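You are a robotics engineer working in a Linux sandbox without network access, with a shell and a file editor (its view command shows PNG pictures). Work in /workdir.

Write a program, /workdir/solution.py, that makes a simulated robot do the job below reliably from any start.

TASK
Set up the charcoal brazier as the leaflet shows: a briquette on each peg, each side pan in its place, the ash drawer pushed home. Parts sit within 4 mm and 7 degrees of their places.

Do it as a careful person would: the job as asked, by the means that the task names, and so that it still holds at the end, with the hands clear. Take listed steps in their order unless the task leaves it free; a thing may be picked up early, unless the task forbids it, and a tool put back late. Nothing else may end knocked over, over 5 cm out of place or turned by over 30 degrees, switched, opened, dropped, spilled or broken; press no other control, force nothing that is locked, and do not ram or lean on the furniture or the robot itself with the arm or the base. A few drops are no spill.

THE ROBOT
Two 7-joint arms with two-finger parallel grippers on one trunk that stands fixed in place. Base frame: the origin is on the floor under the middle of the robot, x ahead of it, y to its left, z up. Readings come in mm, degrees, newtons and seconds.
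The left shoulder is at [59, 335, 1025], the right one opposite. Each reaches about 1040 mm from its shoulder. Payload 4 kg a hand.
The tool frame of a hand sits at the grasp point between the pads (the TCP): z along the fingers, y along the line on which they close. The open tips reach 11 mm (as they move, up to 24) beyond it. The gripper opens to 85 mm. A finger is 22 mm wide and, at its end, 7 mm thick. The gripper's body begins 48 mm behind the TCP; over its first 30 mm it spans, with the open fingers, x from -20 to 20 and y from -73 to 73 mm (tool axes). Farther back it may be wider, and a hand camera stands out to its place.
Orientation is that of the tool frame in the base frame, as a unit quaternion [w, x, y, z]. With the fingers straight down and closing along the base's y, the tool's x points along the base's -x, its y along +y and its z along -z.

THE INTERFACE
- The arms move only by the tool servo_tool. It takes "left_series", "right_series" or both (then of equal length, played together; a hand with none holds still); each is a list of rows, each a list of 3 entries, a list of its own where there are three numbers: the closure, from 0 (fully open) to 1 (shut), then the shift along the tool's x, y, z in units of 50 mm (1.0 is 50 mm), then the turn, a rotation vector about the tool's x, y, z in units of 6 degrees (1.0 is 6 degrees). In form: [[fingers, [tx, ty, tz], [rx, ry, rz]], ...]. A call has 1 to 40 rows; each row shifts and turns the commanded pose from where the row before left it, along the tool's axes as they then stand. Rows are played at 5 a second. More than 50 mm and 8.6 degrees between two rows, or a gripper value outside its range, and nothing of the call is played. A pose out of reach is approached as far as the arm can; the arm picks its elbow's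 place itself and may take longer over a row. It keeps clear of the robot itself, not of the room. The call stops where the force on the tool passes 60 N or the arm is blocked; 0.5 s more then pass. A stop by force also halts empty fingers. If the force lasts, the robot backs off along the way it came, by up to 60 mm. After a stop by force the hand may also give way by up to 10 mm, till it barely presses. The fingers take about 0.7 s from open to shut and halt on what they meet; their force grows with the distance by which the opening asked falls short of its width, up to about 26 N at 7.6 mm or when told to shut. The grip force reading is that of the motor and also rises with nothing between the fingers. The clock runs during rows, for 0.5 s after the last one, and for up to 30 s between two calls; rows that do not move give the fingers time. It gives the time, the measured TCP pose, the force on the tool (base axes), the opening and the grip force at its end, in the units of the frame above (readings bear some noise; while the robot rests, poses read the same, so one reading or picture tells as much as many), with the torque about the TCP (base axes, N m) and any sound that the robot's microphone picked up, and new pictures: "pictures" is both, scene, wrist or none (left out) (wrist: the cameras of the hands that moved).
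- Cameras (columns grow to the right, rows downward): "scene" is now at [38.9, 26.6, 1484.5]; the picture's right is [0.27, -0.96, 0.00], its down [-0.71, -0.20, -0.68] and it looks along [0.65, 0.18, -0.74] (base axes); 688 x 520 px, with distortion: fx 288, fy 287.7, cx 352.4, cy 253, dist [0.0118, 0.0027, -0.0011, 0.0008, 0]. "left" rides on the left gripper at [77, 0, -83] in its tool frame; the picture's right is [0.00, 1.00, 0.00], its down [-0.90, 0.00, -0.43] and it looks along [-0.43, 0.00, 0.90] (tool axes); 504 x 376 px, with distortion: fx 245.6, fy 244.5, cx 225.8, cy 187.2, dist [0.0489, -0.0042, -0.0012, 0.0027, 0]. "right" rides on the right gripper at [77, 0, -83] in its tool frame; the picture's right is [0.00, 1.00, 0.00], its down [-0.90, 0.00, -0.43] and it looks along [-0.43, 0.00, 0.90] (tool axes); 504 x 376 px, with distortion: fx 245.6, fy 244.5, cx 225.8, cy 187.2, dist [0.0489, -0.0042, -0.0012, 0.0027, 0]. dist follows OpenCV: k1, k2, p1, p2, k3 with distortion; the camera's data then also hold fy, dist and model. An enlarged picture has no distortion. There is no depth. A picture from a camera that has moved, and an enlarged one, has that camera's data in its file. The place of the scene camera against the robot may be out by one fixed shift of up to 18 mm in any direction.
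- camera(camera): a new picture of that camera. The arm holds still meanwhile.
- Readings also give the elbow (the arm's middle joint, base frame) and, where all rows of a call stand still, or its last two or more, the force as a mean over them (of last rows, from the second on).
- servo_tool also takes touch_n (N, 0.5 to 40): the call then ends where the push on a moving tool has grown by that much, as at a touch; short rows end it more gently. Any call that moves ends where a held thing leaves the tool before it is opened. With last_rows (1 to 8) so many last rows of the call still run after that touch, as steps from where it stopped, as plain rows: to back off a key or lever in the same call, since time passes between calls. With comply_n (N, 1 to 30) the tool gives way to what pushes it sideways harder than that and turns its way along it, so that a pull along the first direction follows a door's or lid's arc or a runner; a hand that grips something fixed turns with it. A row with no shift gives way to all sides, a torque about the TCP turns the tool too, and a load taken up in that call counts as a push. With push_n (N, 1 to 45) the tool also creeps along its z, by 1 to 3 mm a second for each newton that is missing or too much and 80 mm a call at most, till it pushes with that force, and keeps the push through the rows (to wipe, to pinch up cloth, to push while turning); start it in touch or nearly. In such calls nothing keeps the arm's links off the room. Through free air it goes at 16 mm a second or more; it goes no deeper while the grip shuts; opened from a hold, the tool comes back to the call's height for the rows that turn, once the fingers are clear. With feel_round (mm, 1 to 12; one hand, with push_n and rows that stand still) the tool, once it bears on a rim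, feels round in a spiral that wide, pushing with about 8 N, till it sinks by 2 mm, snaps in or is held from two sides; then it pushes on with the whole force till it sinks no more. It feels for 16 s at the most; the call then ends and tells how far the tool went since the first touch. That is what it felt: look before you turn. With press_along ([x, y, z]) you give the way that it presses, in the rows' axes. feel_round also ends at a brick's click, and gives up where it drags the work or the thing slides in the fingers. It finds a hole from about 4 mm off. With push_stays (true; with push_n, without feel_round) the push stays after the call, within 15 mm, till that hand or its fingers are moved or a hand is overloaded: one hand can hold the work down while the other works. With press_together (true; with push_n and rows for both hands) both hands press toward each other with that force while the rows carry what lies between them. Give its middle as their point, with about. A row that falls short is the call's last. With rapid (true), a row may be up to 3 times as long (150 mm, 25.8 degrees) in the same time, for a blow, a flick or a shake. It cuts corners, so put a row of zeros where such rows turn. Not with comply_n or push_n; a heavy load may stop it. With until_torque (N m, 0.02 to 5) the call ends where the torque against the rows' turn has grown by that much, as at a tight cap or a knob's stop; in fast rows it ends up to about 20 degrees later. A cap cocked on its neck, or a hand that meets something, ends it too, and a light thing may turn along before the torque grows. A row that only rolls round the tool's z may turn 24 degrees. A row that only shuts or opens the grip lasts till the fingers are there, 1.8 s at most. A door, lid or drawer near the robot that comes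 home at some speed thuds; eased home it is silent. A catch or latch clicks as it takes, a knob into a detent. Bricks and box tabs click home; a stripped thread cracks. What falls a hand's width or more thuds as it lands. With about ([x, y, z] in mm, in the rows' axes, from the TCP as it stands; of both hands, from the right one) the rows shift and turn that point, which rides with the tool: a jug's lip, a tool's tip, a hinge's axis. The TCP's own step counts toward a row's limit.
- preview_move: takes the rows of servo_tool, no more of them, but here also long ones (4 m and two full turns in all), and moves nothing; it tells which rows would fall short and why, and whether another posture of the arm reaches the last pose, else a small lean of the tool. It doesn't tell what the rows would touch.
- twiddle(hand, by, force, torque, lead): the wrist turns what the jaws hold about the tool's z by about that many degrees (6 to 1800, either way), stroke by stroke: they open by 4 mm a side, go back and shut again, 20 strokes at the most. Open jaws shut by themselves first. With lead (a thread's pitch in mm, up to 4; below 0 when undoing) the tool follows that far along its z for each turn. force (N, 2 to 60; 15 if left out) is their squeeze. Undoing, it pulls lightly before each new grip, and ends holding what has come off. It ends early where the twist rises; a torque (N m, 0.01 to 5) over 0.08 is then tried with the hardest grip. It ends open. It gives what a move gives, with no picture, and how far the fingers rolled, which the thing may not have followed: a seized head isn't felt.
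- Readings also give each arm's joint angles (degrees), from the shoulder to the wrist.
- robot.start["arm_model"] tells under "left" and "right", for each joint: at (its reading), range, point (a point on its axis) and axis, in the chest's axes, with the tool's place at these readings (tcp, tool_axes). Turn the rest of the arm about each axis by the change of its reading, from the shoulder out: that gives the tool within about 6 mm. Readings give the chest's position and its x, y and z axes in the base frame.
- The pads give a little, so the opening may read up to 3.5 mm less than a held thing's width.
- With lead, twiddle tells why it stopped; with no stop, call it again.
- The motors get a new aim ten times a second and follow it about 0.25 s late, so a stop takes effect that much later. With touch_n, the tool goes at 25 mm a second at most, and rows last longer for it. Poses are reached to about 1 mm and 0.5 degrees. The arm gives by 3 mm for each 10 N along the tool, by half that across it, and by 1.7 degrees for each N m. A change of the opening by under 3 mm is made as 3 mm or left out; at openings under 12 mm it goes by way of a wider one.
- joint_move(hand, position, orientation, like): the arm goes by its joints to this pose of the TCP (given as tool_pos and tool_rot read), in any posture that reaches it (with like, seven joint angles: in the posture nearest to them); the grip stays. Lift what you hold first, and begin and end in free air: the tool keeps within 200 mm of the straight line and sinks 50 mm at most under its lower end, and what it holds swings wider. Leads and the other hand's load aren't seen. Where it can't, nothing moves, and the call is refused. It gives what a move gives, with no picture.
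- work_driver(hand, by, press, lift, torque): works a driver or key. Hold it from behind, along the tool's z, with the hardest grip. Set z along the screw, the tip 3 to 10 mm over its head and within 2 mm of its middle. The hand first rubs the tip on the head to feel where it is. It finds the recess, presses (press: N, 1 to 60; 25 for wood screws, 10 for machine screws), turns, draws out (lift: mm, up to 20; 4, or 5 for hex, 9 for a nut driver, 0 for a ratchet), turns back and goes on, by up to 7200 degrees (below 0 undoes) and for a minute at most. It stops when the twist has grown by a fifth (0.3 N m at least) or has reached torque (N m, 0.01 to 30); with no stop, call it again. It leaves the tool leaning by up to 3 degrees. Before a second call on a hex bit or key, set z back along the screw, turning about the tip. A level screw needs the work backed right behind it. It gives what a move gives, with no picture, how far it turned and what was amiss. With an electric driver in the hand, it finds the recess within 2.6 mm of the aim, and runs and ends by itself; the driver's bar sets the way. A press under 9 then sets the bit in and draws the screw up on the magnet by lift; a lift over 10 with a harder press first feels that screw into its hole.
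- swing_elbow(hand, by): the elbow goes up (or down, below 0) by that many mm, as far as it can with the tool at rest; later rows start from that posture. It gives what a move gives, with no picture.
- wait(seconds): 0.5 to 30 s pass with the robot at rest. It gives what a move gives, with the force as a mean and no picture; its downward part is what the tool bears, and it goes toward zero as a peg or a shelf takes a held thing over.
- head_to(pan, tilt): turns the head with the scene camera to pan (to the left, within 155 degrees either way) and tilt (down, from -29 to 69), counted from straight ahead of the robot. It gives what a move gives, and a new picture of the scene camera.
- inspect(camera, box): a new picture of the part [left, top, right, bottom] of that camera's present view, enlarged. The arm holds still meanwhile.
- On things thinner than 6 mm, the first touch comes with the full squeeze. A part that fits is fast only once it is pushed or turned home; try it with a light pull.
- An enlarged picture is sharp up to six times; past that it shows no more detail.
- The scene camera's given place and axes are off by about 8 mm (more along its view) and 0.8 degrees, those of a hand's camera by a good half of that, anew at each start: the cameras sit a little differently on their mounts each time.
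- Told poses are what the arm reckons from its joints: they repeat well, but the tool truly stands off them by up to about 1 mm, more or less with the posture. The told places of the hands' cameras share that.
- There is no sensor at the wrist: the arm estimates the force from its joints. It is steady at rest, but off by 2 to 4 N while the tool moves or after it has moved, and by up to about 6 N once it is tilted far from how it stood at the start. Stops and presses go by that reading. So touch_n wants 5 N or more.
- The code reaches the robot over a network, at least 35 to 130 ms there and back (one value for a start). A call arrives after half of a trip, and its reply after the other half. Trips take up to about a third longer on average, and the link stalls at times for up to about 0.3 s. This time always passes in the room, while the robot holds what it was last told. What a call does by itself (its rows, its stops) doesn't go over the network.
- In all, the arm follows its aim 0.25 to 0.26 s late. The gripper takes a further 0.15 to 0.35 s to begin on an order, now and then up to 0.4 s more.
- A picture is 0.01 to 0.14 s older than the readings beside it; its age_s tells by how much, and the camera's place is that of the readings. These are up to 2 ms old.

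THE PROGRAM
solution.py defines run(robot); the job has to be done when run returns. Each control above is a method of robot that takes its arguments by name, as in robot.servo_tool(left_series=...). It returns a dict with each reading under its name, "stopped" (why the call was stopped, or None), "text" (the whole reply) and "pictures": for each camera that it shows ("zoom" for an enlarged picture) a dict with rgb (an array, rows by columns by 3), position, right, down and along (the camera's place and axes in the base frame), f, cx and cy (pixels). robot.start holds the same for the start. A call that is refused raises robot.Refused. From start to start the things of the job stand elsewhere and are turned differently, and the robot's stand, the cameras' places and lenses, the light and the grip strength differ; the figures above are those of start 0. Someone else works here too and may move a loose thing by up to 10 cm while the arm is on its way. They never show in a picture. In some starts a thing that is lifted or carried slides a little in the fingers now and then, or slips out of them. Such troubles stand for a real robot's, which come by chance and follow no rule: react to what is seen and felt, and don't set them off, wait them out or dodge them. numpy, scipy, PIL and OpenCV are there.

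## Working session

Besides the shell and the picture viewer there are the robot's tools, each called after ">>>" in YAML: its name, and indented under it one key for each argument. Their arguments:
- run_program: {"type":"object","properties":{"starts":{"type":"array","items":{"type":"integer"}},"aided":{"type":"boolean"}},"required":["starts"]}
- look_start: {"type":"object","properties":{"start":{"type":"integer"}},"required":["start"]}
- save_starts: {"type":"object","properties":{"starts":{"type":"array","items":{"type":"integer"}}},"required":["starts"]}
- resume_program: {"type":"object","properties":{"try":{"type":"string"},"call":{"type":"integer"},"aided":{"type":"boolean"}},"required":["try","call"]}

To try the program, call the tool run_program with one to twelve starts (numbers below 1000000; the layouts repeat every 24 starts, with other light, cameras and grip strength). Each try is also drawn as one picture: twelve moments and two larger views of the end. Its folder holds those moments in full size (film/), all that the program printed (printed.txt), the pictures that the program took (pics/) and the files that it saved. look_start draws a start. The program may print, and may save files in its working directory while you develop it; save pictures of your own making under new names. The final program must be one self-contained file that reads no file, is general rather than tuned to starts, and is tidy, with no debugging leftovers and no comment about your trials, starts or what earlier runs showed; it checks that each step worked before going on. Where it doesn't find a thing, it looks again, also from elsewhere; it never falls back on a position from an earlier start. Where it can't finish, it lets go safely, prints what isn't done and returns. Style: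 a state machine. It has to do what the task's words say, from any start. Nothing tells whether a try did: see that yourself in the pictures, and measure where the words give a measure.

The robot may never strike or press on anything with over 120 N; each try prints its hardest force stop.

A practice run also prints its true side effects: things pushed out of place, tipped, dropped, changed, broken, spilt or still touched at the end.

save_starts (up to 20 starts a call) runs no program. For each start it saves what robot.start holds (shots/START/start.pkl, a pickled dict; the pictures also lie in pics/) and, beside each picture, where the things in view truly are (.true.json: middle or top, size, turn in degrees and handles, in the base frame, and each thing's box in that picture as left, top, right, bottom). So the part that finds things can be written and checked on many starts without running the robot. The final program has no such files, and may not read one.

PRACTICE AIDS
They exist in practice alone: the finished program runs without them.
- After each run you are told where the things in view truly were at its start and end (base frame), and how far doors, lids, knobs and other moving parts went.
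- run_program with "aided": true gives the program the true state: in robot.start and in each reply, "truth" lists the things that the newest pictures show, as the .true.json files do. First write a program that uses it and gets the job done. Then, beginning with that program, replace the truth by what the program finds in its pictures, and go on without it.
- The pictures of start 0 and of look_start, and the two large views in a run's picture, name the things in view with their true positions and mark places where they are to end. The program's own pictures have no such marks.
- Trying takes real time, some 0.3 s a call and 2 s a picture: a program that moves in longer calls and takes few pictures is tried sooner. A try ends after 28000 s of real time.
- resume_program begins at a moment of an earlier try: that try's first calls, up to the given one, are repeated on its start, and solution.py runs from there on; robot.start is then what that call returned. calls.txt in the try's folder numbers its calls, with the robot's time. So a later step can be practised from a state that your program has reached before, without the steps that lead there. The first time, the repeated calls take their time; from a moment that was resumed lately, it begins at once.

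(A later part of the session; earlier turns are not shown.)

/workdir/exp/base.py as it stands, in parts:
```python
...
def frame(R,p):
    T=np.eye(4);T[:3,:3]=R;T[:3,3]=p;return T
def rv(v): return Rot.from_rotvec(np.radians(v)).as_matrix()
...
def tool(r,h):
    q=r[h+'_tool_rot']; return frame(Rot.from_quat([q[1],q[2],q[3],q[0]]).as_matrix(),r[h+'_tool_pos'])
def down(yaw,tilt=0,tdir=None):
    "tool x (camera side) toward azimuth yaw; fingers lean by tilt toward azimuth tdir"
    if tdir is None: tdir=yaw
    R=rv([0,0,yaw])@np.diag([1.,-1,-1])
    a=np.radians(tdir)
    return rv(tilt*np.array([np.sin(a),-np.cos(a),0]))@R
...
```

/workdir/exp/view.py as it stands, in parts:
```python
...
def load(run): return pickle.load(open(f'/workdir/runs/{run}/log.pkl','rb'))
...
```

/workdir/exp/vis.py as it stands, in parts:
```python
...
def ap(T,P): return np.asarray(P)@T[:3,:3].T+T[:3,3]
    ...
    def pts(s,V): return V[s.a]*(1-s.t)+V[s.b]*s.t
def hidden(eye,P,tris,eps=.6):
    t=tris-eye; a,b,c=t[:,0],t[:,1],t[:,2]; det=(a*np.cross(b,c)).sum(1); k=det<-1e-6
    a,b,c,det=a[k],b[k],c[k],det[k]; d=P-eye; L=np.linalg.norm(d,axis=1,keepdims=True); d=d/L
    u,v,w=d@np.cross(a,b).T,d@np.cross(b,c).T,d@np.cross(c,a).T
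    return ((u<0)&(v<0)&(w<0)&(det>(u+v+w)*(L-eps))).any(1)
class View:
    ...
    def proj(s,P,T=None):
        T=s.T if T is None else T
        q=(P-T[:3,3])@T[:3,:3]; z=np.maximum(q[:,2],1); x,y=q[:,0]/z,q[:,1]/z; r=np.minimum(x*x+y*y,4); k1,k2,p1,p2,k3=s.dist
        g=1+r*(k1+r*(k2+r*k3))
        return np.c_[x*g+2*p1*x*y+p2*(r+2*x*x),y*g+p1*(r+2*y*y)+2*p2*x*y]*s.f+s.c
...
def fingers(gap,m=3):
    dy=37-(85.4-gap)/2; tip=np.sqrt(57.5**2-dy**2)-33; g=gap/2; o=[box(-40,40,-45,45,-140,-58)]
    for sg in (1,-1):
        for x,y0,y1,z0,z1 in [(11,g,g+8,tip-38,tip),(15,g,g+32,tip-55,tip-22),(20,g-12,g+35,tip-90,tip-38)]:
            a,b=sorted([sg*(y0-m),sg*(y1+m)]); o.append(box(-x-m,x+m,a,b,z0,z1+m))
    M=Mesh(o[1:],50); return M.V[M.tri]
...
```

```bash
cd /workdir; R=$(ls runs | tail -1); cut -c1-210 runs/$R/printed.txt | sed -E 's/\[[-0-9., ]{35,}\] //; s/ +/ /g; s/\.0\b//g'
```

```text
jm right [ 450. -450. 1100.] 7.1 None [ 0.4 -0.3 -0.2]
jm left [718. 412. 926.] 14.6 None [0.1 0.5 0.1]
grip left 0.6 16.5 34 0.1
go left [718. 412. 826.] 17.9 None [-0.3 0. -0.6] [-0.3, -0.2, 0.6] 34
go left [718. 412. 796.] 19.1 None [0.8 0.1 0.4] [-0.2, -0.6, -0.1] 34
go left [718. 412. 796.] 20 None [-0.1 0.1 0.5] [-0.3, -1, 0.6] 34
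 F [-0.3, -1.2, 0.5] [0.08, 0, 0.23] 34 0.2
grip left 1 22.6 14 22.9
go left [718. 412. 826.] 23.6 None [-0.5 0.6 -0.7] [0.4, 0.7, -5.2] 14
 F [0.5, 0.6, -4.9] [-0.28, 0.05, -0.12] 14 22.8
 TRUTH lifted [([721, 413, 799], -88, 0, [777, 821]), ([706, 494, 744], -88, 0, [740, 748])]
go left [718. 412. 936.] 26.3 None [-0.3 0.1 -0.4] [-0.8, -1.5, -3.4] 14
go left [712. 161. 914.] 28.4 None [0.4 1. 0.9] [0.2, -0.1, -3.6] 14
go left [712. 161. 869.] 29.4 None [-0.4 -1.6 -0.1] [-0.9, -0.7, -3.7] 14
go left [712. 161. 869.] 30.3 None [-0.1 0.9 0.2] [-1, 0.2, -5.2] 14
 TRUTH hover [([715, 161, 843], -95, 0, [821, 865]), ([706, 494, 744], -88, 0, [740, 748])]
go left [712. 161. 841.] 32.7 stopped in row 6 (left hand): the force on the tool changed by as much as was asked; the commanded pose now lies on the row's line, as far along as the tool got [16.1, 51.4, 1.6, 6
 TRUTH down [([716, 159, 818], -95, 0, [796, 840]), ([706, 494, 744], -88, 0, [740, 748])]
grip left 0.7411764705882353 34.3 22.4 0.1
go left [712. 161. 904.] 35.7 None [-0. 0.2 -0.2] [-0.8, -1.1, -1.5] 22.4
 TRUTH placed [([716, 159, 818], -95, 0, [796, 840]), ([706, 494, 744], -88, 0, [740, 748])]
jm right [ 558. -253. 920.] 38.5 None [ 0.2 0.1 -0.5]
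grip right 0.388235294117647 40 52.4 0
go right [ 558. -253. 820.] 41.2 None [-0.4 0. 0.2] [0.3, -2, 1.5] 52.4
go right [ 558. -253. 790.] 42.9 None [-0.1 0.2 -0.6] [0.5, -0.6, 2.1] 52.4
go right [ 558. -253. 790.] 43.7 None [-0.3 0.1 0.8] [-0.3, -0.8, 1.2] 52.4
 F [-0.3, -0.8, 1.2] [0.1, -0.11, 0.01] 52.4 0
grip right 1 46.5 32.1 22.6
go right [ 558. -253. 820.] 47.6 None [ 0. -0.1 -0.3] [0.3, 0.1, -0.2] 32.1
 F [0.2, 0.2, -0.2] [-0.03, 0.16, -0.02] 32.1 23
 TRUTH lifted [([559, -253, 795], -159, 0, [776, 813]), ([637, -280, 766], -76, 0, [748, 784]), ([660, -228, 766], -92, 0, [748, 784])]
go right [ 558. -253. 870.] 50 None [-0.3 -0.4 0.1] [0.1, -0.5, -0.5] 32.1
go right [540. 60. 872.] 52.2 None [-1.7 0.5 -2.5] [-1, -1.3, -0.7] 32.1
go right [540. 60. 807.] 53.3 None [0.8 0.1 1.3] [0.1, -0.6, 0.4] 32.1
go right [540. 60. 807.] 54.1 None [ 0.2 0. -0.3] [0.5, -0.8, 0.2] 32.1
 TRUTH hover [([540, 60, 782], -159, 1, [764, 800]), ([637, -280, 766], -76, 0, [748, 784]), ([660, -228, 766], -92, 0, [748, 784])]
go right [540. 60. 779.] 56.4 stopped in row 6 (right hand): the force on the tool changed by as much as was asked; the commanded pose now lies on the row's line, as far along as the tool got [39.3, 56.4, 0.6,
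 TRUTH down [([541, 60, 758], -160, 0, [740, 776]), ([637, -280, 766], -76, 0, [748, 784]), ([660, -228, 766], -92, 0, [748, 784])]
grip right 0.5294117647058824 58 40.5 0
go right [540. 60. 842.] 59.5 None [-0.5 -0.4 0.1] [-1.4, -1.6, -0.2] 40.5
 TRUTH placed [([541, 60, 758], -160, 0, [740, 776]), ([637, -280, 766], -76, 0, [748, 784]), ([660, -228, 766], -92, 0, [748, 784])]
jm right [ 450. -450. 1100.] 63.8 None [-0.5 -0.2 -0.2]
go left [712. 161. 964.] 64.8 None [-0. -0.1 0.2] [1.4, -0.1, -1.2] 22.4
jm left [540. 60. 912.] 66.6 None [-0.9 -0.1 0.9]
grip left 0.388235294117647 68 52.4 0.1
go left [540. 60. 812.] 69.3 None [ 0. 0.2 -1.3] [0.4, -0.7, -1.6] 52.4
go left [540. 60. 782.] 70.6 None [ 0.4 -0.6 1.1] [0.1, 1, -0.6] 52.4
go left [540. 60. 782.] 71.4 None [ 0.4 -0.4 -0.3] [0.1, 0.9, -0.6] 52.4
 F [0, 1.1, -0.9] [-0.25, -0.13, 0.12] 52.4 0
grip left 1 74.2 32.1 22.3
go left [540. 60. 812.] 75.5 None [-1. 0.2 0.5] [-0.3, -1.3, -1.8] 32.1
 F [-0.2, -1.1, -1.9] [0.02, 0.03, -0.09] 32.1 22.6
 TRUTH lifted [([540, 60, 788], -160, 0, [770, 806]), ([637, -280, 766], -76, 0, [748, 784]), ([660, -228, 766], -92, 0, [748, 784])]
go left [540. 60. 922.] 78 None [-0.1 0.9 0.5] [-1.3, 0.3, -2.6] 32.1
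go left [711. 120. 906.] 79.8 None [ 1. -0.4 0. ] [0.7, -0.6, -1.5] 32.1
go left [711. 120. 871.] 81.4 None [-0.2 -1.1 1.1] [-0.8, 0.4, -1.5] 32.1
go left [711. 120. 871.] 82.2 None [ 0.7 0.7 -1.1] [0.8, 0.2, -1.4] 32.1
 TRUTH hover [([712, 120, 846], -155, 0, [828, 864]), ([637, -280, 766], -76, 0, [748, 784]), ([660, -228, 766], -92, 0, [748, 784])]
go left [711. 120. 843.] 84.3 None [-0. -0.3 2.8] [-1.8, 0.5, 3.6] 32.1
 TRUTH down [([712, 119, 822], -155, 0, [804, 840]), ([637, -280, 766], -76, 0, [748, 784]), ([660, -228, 766], -92, 0, [748, 784])]
grip left 0.5411764705882354 87 39.2 0
go left [711. 120. 906.] 88.7 None [-0.8 0.5 -2.4] [-1.9, -0.3, 0.5] 39.2
 TRUTH placed [([712, 119, 822], -155, 0, [804, 840]), ([637, -280, 766], -76, 0, [748, 784]), ([660, -228, 766], -92, 0, [748, 784])]
go left [711. 120. 946.] 89.9 None [-0. -0.1 0.3] [-1, 0.4, -2] 39.2
refused left [ 592. -160. 923.] it found no way there; nothing moved
grip left 0.2823529411764706 91.5 61.2 0
go left [ 592. -160. 823.] 94.7 None [0.1 0.4 0.7] [-0.8, -1, 0.4] 61.2
go left [ 592. -160. 793.] 96.9 None [-0.6 -1.1 0.1] [-0.8, -0.1, 0.5] 61.2
go left [ 592. -160. 793.] 97.8 None [ 0. 0.5 -0.9] [-1.6, -0.6, 0.2] 61.2
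 F [-1.4, -0.3, 0.4] [0.07, -0.17, -0.03] 61.2 0
grip left 1 101.1 42.4 22.4
go left [ 592. -160. 823.] 102.4 None [-0.1 -0.2 -1.4] [-1, 0, -3.4] 42.4
 F [-1.1, 0.1, -3.1] [-0.1, -0.26, 0] 42.4 22.8
 TRUTH lifted [([586, -109, 796], -87, 0, [778, 814])]
go left [ 592. -160. 853.] 104.9 None [-1. 0.5 -0.3] [-0.4, -0.5, -3.5] 42.4
 F [-0.4, -0.4, -3.5] [0.03, -0.09, 0.12] 42.4 22.7
 TRUTH off centre [([586, -108, 826], -87, 0, [808, 845])]
go left [ 592. -160. 818.] 107.1 None [ 1.8 -1.1 3.9] [-1, 2.1, -0.5] 42.4
go left [ 592. -160. 818.] 108.1 None [-0.6 0.3 -3.1] [-0.9, 0.3, -2.9] 42.4
 TRUTH hover [([586, -108, 788], -87, 0, [770, 806])]
go left [ 592. -160. 790.] 109.9 None [-0.1 0.4 2.6] [0.1, -2.1, 1.2] 42.4
 TRUTH down [([586, -108, 766], -87, 0, [748, 784])]
grip left 0.42352941176470593 112.2 49.1 0.1
go left [ 592. -160. 853.] 113.8 None [-0.5 0.2 -3.4] [-0.6, -0.5, -1.3] 49.1
 TRUTH placed [([586, -108, 766], -87, 0, [748, 784])]
jm left [ 576. -109. 923.] 116.5 None [ 0.5 -0.1 0.5]
grip left 0.2823529411764706 117.9 61.2 0
go left [ 576. -109. 823.] 119.2 None [-0.1 -0. 0.4] [-0.3, -0.3, -0.5] 61.2
go left [ 576. -109. 793.] 120.8 None [-0.9 -0.2 -1. ] [-1.5, 0.2, -1] 61.2
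go left [ 576. -109. 793.] 121.6 None [0.3 0.6 0.8] [-0.6, -0.4, -1.2] 61.2
 F [-0.6, -0.3, -1.4] [-0.02, -0.13, -0.11] 61.2 0
grip left 1 124.9 42.8 22.6
go left [ 576. -109. 823.] 126 None [ 0.6 0.1 -0.1] [-0.4, 0.4, -1.9] 42.8
 F [-0.6, 0.6, -2] [-0.17, -0.01, -0.14] 42.8 23
 TRUTH lifted [([587, -109, 794], -87, 0, [776, 812])]
go left [ 576. -109. 933.] 128.7 None [0.3 0.5 0.2] [-0.4, -0.2, -1.7] 42.8
go left [813. 152. 917.] 133.8 None [ 0.1 -0.5 -0.6] [-0.2, -1.5, -1] 42.8
go left [813. 152. 907.] 134.6 None [ 0.1 0.6 -0.4] [-0.1, -0.2, -1.2] 42.8
go left [813. 152. 907.] 135.5 None [ 0.6 -0.3 0.6] [0.1, -1, -2] 42.8
 TRUTH hover [([812, 153, 874], 86, 16, [846, 902])]
go left [813. 152. 879.] 137.2 stopped in row 5 (left hand): the force on the tool changed by as much as was asked; the commanded pose now lies on the row's line, as far along as the tool got [21.5, 63.8, 28.9,
 TRUTH down [([812, 153, 864], 85, 16, [838, 891])]
grip left 0.44705882352941173 139.1 47.2 0
go left [813. 152. 942.] 140.4 None [ 0.1 -0.1 -0.3] [-2, -0.8, -0.9] 47.2
 TRUTH placed [([818, 152, 864], 85, 0, [846, 882])]
go left [ 700. 160. 1000.] 142.9 None [ 0.5 0.6 -0.6] [-1.8, -0.9, -1.2] 47.2
jm left [582. 582. 908.] 147.4 None [ 0.6 0.3 -0.3]
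grip left 0.6 148.9 34.4 0
go left [582. 582. 808.] 150.3 None [ 0. -0.1 -0.4] [-0.8, -0.5, -1.2] 34.4
go left [582. 582. 778.] 151.6 None [ 0.1 -0.3 0.2] [-1.4, 1.1, -1.1] 34.4
go left [582. 582. 778.] 152.4 None [ 0.2 -0.4 0.7] [-1.2, 1.2, -1.2] 34.4
 F [-1.1, 1.2, -1] [-0.25, -0.16, 0.28] 34.4 0.2
grip left 1 155.2 16 22.7
go left [582. 582. 808.] 156.4 None [ 0.3 -0.9 -0.1] [-2, -0.6, -3.4] 16
 F [-1.8, -0.4, -3.7] [-0.02, -0.29, 0.1] 16 22.9
 TRUTH lifted [([565, 488, 795], -101, 0, [777, 813])]
go left [582. 582. 858.] 158.8 None [-0.9 0.9 0.4] [-0.7, -0.7, -2] 16
 F [-1.1, -0.8, -1.6] [0.07, -0.07, 0.12] 16 22.8
 TRUTH high [([564, 489, 845], -101, 0, [827, 863])]
go left [742. 488. 854.] 161.9 None [-36.6 19.5 0.1] [-1.8, -0.6, -1.1] 16
go left [742. 488. 784.] 164 None [-26.7 13. 46.8] [-2.2, -0.7, -0.8] 16
go left [742. 488. 784.] 166.1 None [-19.8 7.3 30.5] [-2.3, -0.6, -1.9] 16
 TRUTH mouth [([714, 401, 801], -95, 1, [782, 820])]
 F [-2.5, -0.5, -1.9] [0.04, -0.33, 0.25] 16 23.2
go left [726. 303. 783.] 169.7 stopped in row 4 (left hand): the force on the tool changed by as much as was asked; the commanded pose now lies on the row's line, as far along as the tool got [-20.1, 76.6, 16.3
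, -110]
chest position: [-0, -0, 1024.9]
chest axes: [[1, 0, 0], [0, 1, 0], [0, 0, 1]]
head pan, tilt: [11.4, 46.8]
stopped in row 4 (left hand): the force on the tool changed by as much as was asked; the commanded pose now lies on the row's line, as far along as the tool got
 TRUTH in [([714, 382, 799], -95, 1, [780, 817])]
 TRUTH [([715, 160, 794], -95, 0, [740, 848])]
 F [-1.1, -1.5, -2.6] [0.27, -0.15, 0.18] 16 22.5
grip left 0.6 172.6 34.4 0
go left [729. 336. 856.] 174.1 None [-1. -0.1 0.6] [-2.2, -0.6, -1.2] 34.4
 TRUTH end [([716, 385, 766], -95, 0, [748, 783])]
```

```bash
cd /workdir
cat > exp/col.py <<'E'
import sys; sys.path.insert(0,'/workdir')
from vis import *
import json
import collections
S=collections.defaultdict(list)
def P(t): return frame(rv([0,0,t['yaw']]),[t['centre'][0],t['centre'][1],t['foot_top_z'][0]])
arc=lambda r,a,z,cy=0:np.c_[r*np.cos(np.radians(a)),cy+r*np.sin(np.radians(a)),0*a+z]
A=np.arange(0,360,15.)
probe={'side pan':np.vstack([arc(r,np.arange(-125,-54,5.),32,93.4) for r in(97,105,113)]),'fire grate':arc(45,A,8),'domed grill plate':np.vstack([arc(r,A+7,18) for r in (20,50,70)]),'charcoal briquette':arc(8,A,25),'ash drawer':np.array([[x,y,15] for x in range(-40,90,15) for y in(-20,0,20)]),'charcoal brazier':arc(112,A,95)}
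for s in range(24):
    d=pickle.load(open(f'/workdir/shots/{s}/start.pkl','rb'))
    for c in('scene','left','right'):
        l=dict(pic=d['pictures'][c],cam=c,gap=(85,85))
        if c!='scene': l[c]=tool(d,c)
        v=View(l); T=json.load(open(f'/workdir/shots/{s}/pics/000_{c}.true.json'))['things']
        b=[t for t in T if t['name']=='charcoal briquette']
        if len(b)<3: continue
        off=np.median([np.reshape(t['box'],(2,2)).mean(0)-v.proj(np.array([t['centre']]))[0] for t in b],0)
        def col(Pw):
            uv=v.proj(Pw)+off; ok=(uv>1).all(1)&(uv<np.array(v.rgb.shape[1::-1])-2).all(1)
            if v.tool is not None: ok&=~hidden(v.T[:3,3],Pw,ap(v.tool,fingers(85,8)))
            uv=uv[ok].round().astype(int); return v.img[uv[:,1],uv[:,0]]
        pans=[t for t in T if t['name']=='chilli side pan']
        if not pans: continue
        K=P(pans[0]); 
        wood=col(ap(K,[[x,y,-8] for x in(-112,-120,260,280) for y in range(-160,200,12) if x>0 or y<-100])); 
        if len(wood)<5: continue
        def f(c): c=np.log(c+4); return np.c_[c.mean(1),c[:,0]-c[:,1],c[:,1]-c[:,2]]
        w=np.median(f(wood),0); S['wood abs '+c].append(w[None]); S['wood'].append(f(wood)-w)
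        S['board'].append(np.median(f(col(ap(K,[[x,y,0] for x in(100,110,125) for y in range(-90,170,12)])))-w,0)[None])
        for t in T:
            for k,pr in probe.items():
                if t['name'].endswith(k):
                    x=col(ap(P(t),pr))
                    if len(x)>4: S[t['name']].append(f(x)-w)
for k,x in S.items():
    x=np.vstack(x); x=x[np.isfinite(x).all(1)]; print(f'{k:22s}',len(x),*[np.percentile(x[:,i],[3,15,50,85,97]).round(2) for i in range(3)])
E
cd exp; python3 col.py 2>/dev/null
```

```text
(no output)
```

```bash
cd /workdir/exp; sed -i 's/^def hidden(eye,P,tris,eps=.6):/def hidden(eye,P,tris,eps=.6):\n    P=np.asarray(P,float)/' vis.py; python3 col.py 2>&1 | tail -22
```

```text
Traceback (most recent call last):
  File "/workdir/exp/col.py", line 18, in <module>
    off=np.median([np.reshape(t['box'],(2,2)).mean(0)-v.proj(np.array([t['centre']]))[0] for t in b],0)
                              ~^^^^^^^
KeyError: 'box'
```

```bash
cd /workdir/exp; sed -i "s/if t\['name'\]=='charcoal briquette'\]/if t['name']=='charcoal briquette' and 'box' in t]/" col.py; python3 -W ignore col.py 2>&1 | tail -22
```

```text
wood abs scene         23 [4.54 4.61 4.66 4.77 4.82] [0.17 0.33 0.45 0.49 0.5 ] [0.15 0.39 0.66 0.68 0.71]
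wood                   2724 [-0.59 -0.09  0.    0.07  0.19] [-0.11 -0.02  0.    0.02  0.13] [-0.15 -0.04  0.    0.04  0.17]
board                  56 [0.02 0.19 0.31 0.4  0.43] [-0.31 -0.3  -0.29 -0.27 -0.03] [-0.46 -0.45 -0.43 -0.34  0.05]
charcoal brazier       970 [-1.75 -1.39 -0.93 -0.62  0.36] [-0.29  0.13  0.26  0.47  0.65] [-0.5  -0.05  0.13  0.35  0.68]
ash drawer             836 [-0.59 -0.29 -0.11  0.01  0.24] [-0.34 -0.33 -0.3  -0.21 -0.01] [-0.54 -0.53 -0.51 -0.42 -0.01]
fire grate             581 [-1.55 -1.37 -1.11  0.38  0.53] [-0.31 -0.28 -0.22 -0.05  0.08] [-0.52 -0.48 -0.4  -0.04  0.12]
charcoal briquette     6088 [-1.35 -0.94 -0.66 -0.5  -0.43] [-0.31 -0.3  -0.27 -0.19  0.01] [-0.53 -0.52 -0.48 -0.37  0.  ]
corn side pan          1827 [-0.21 -0.02  0.17  0.32  0.42] [-0.29 -0.21 -0.17 -0.1   0.12] [0.18 0.27 0.45 0.84 1.13]
kimchi side pan        2395 [-0.78 -0.58 -0.29 -0.12  0.02] [0.36 0.46 0.57 0.83 1.  ] [-0.15 -0.01  0.16  0.32  0.68]
garlic side pan        1846 [-0.07  0.22  0.51  0.62  0.7 ] [-0.39 -0.32 -0.29 -0.25 -0.01] [-0.44 -0.41 -0.38 -0.26  0.1 ]
chilli side pan        1877 [-0.91 -0.74 -0.52 -0.25 -0.09] [-1.   -0.91 -0.79 -0.67 -0.51] [0.23 0.37 0.53 0.75 1.1 ]
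domed grill plate      1656 [-0.97 -0.66 -0.44 -0.08  0.22] [-0.26 -0.08 -0.04  0.09  0.25] [-0.43  0.03  0.36  0.63  0.94]
wood abs left          16 [4.34 4.41 4.54 4.69 4.79] [0.38 0.42 0.48 0.5  0.67] [0.5  0.54 0.62 0.65 0.68]
wood abs right         20 [4.36 4.46 4.68 4.85 4.93] [0.38 0.41 0.44 0.48 0.5 ] [0.55 0.59 0.65 0.68 0.69]
```

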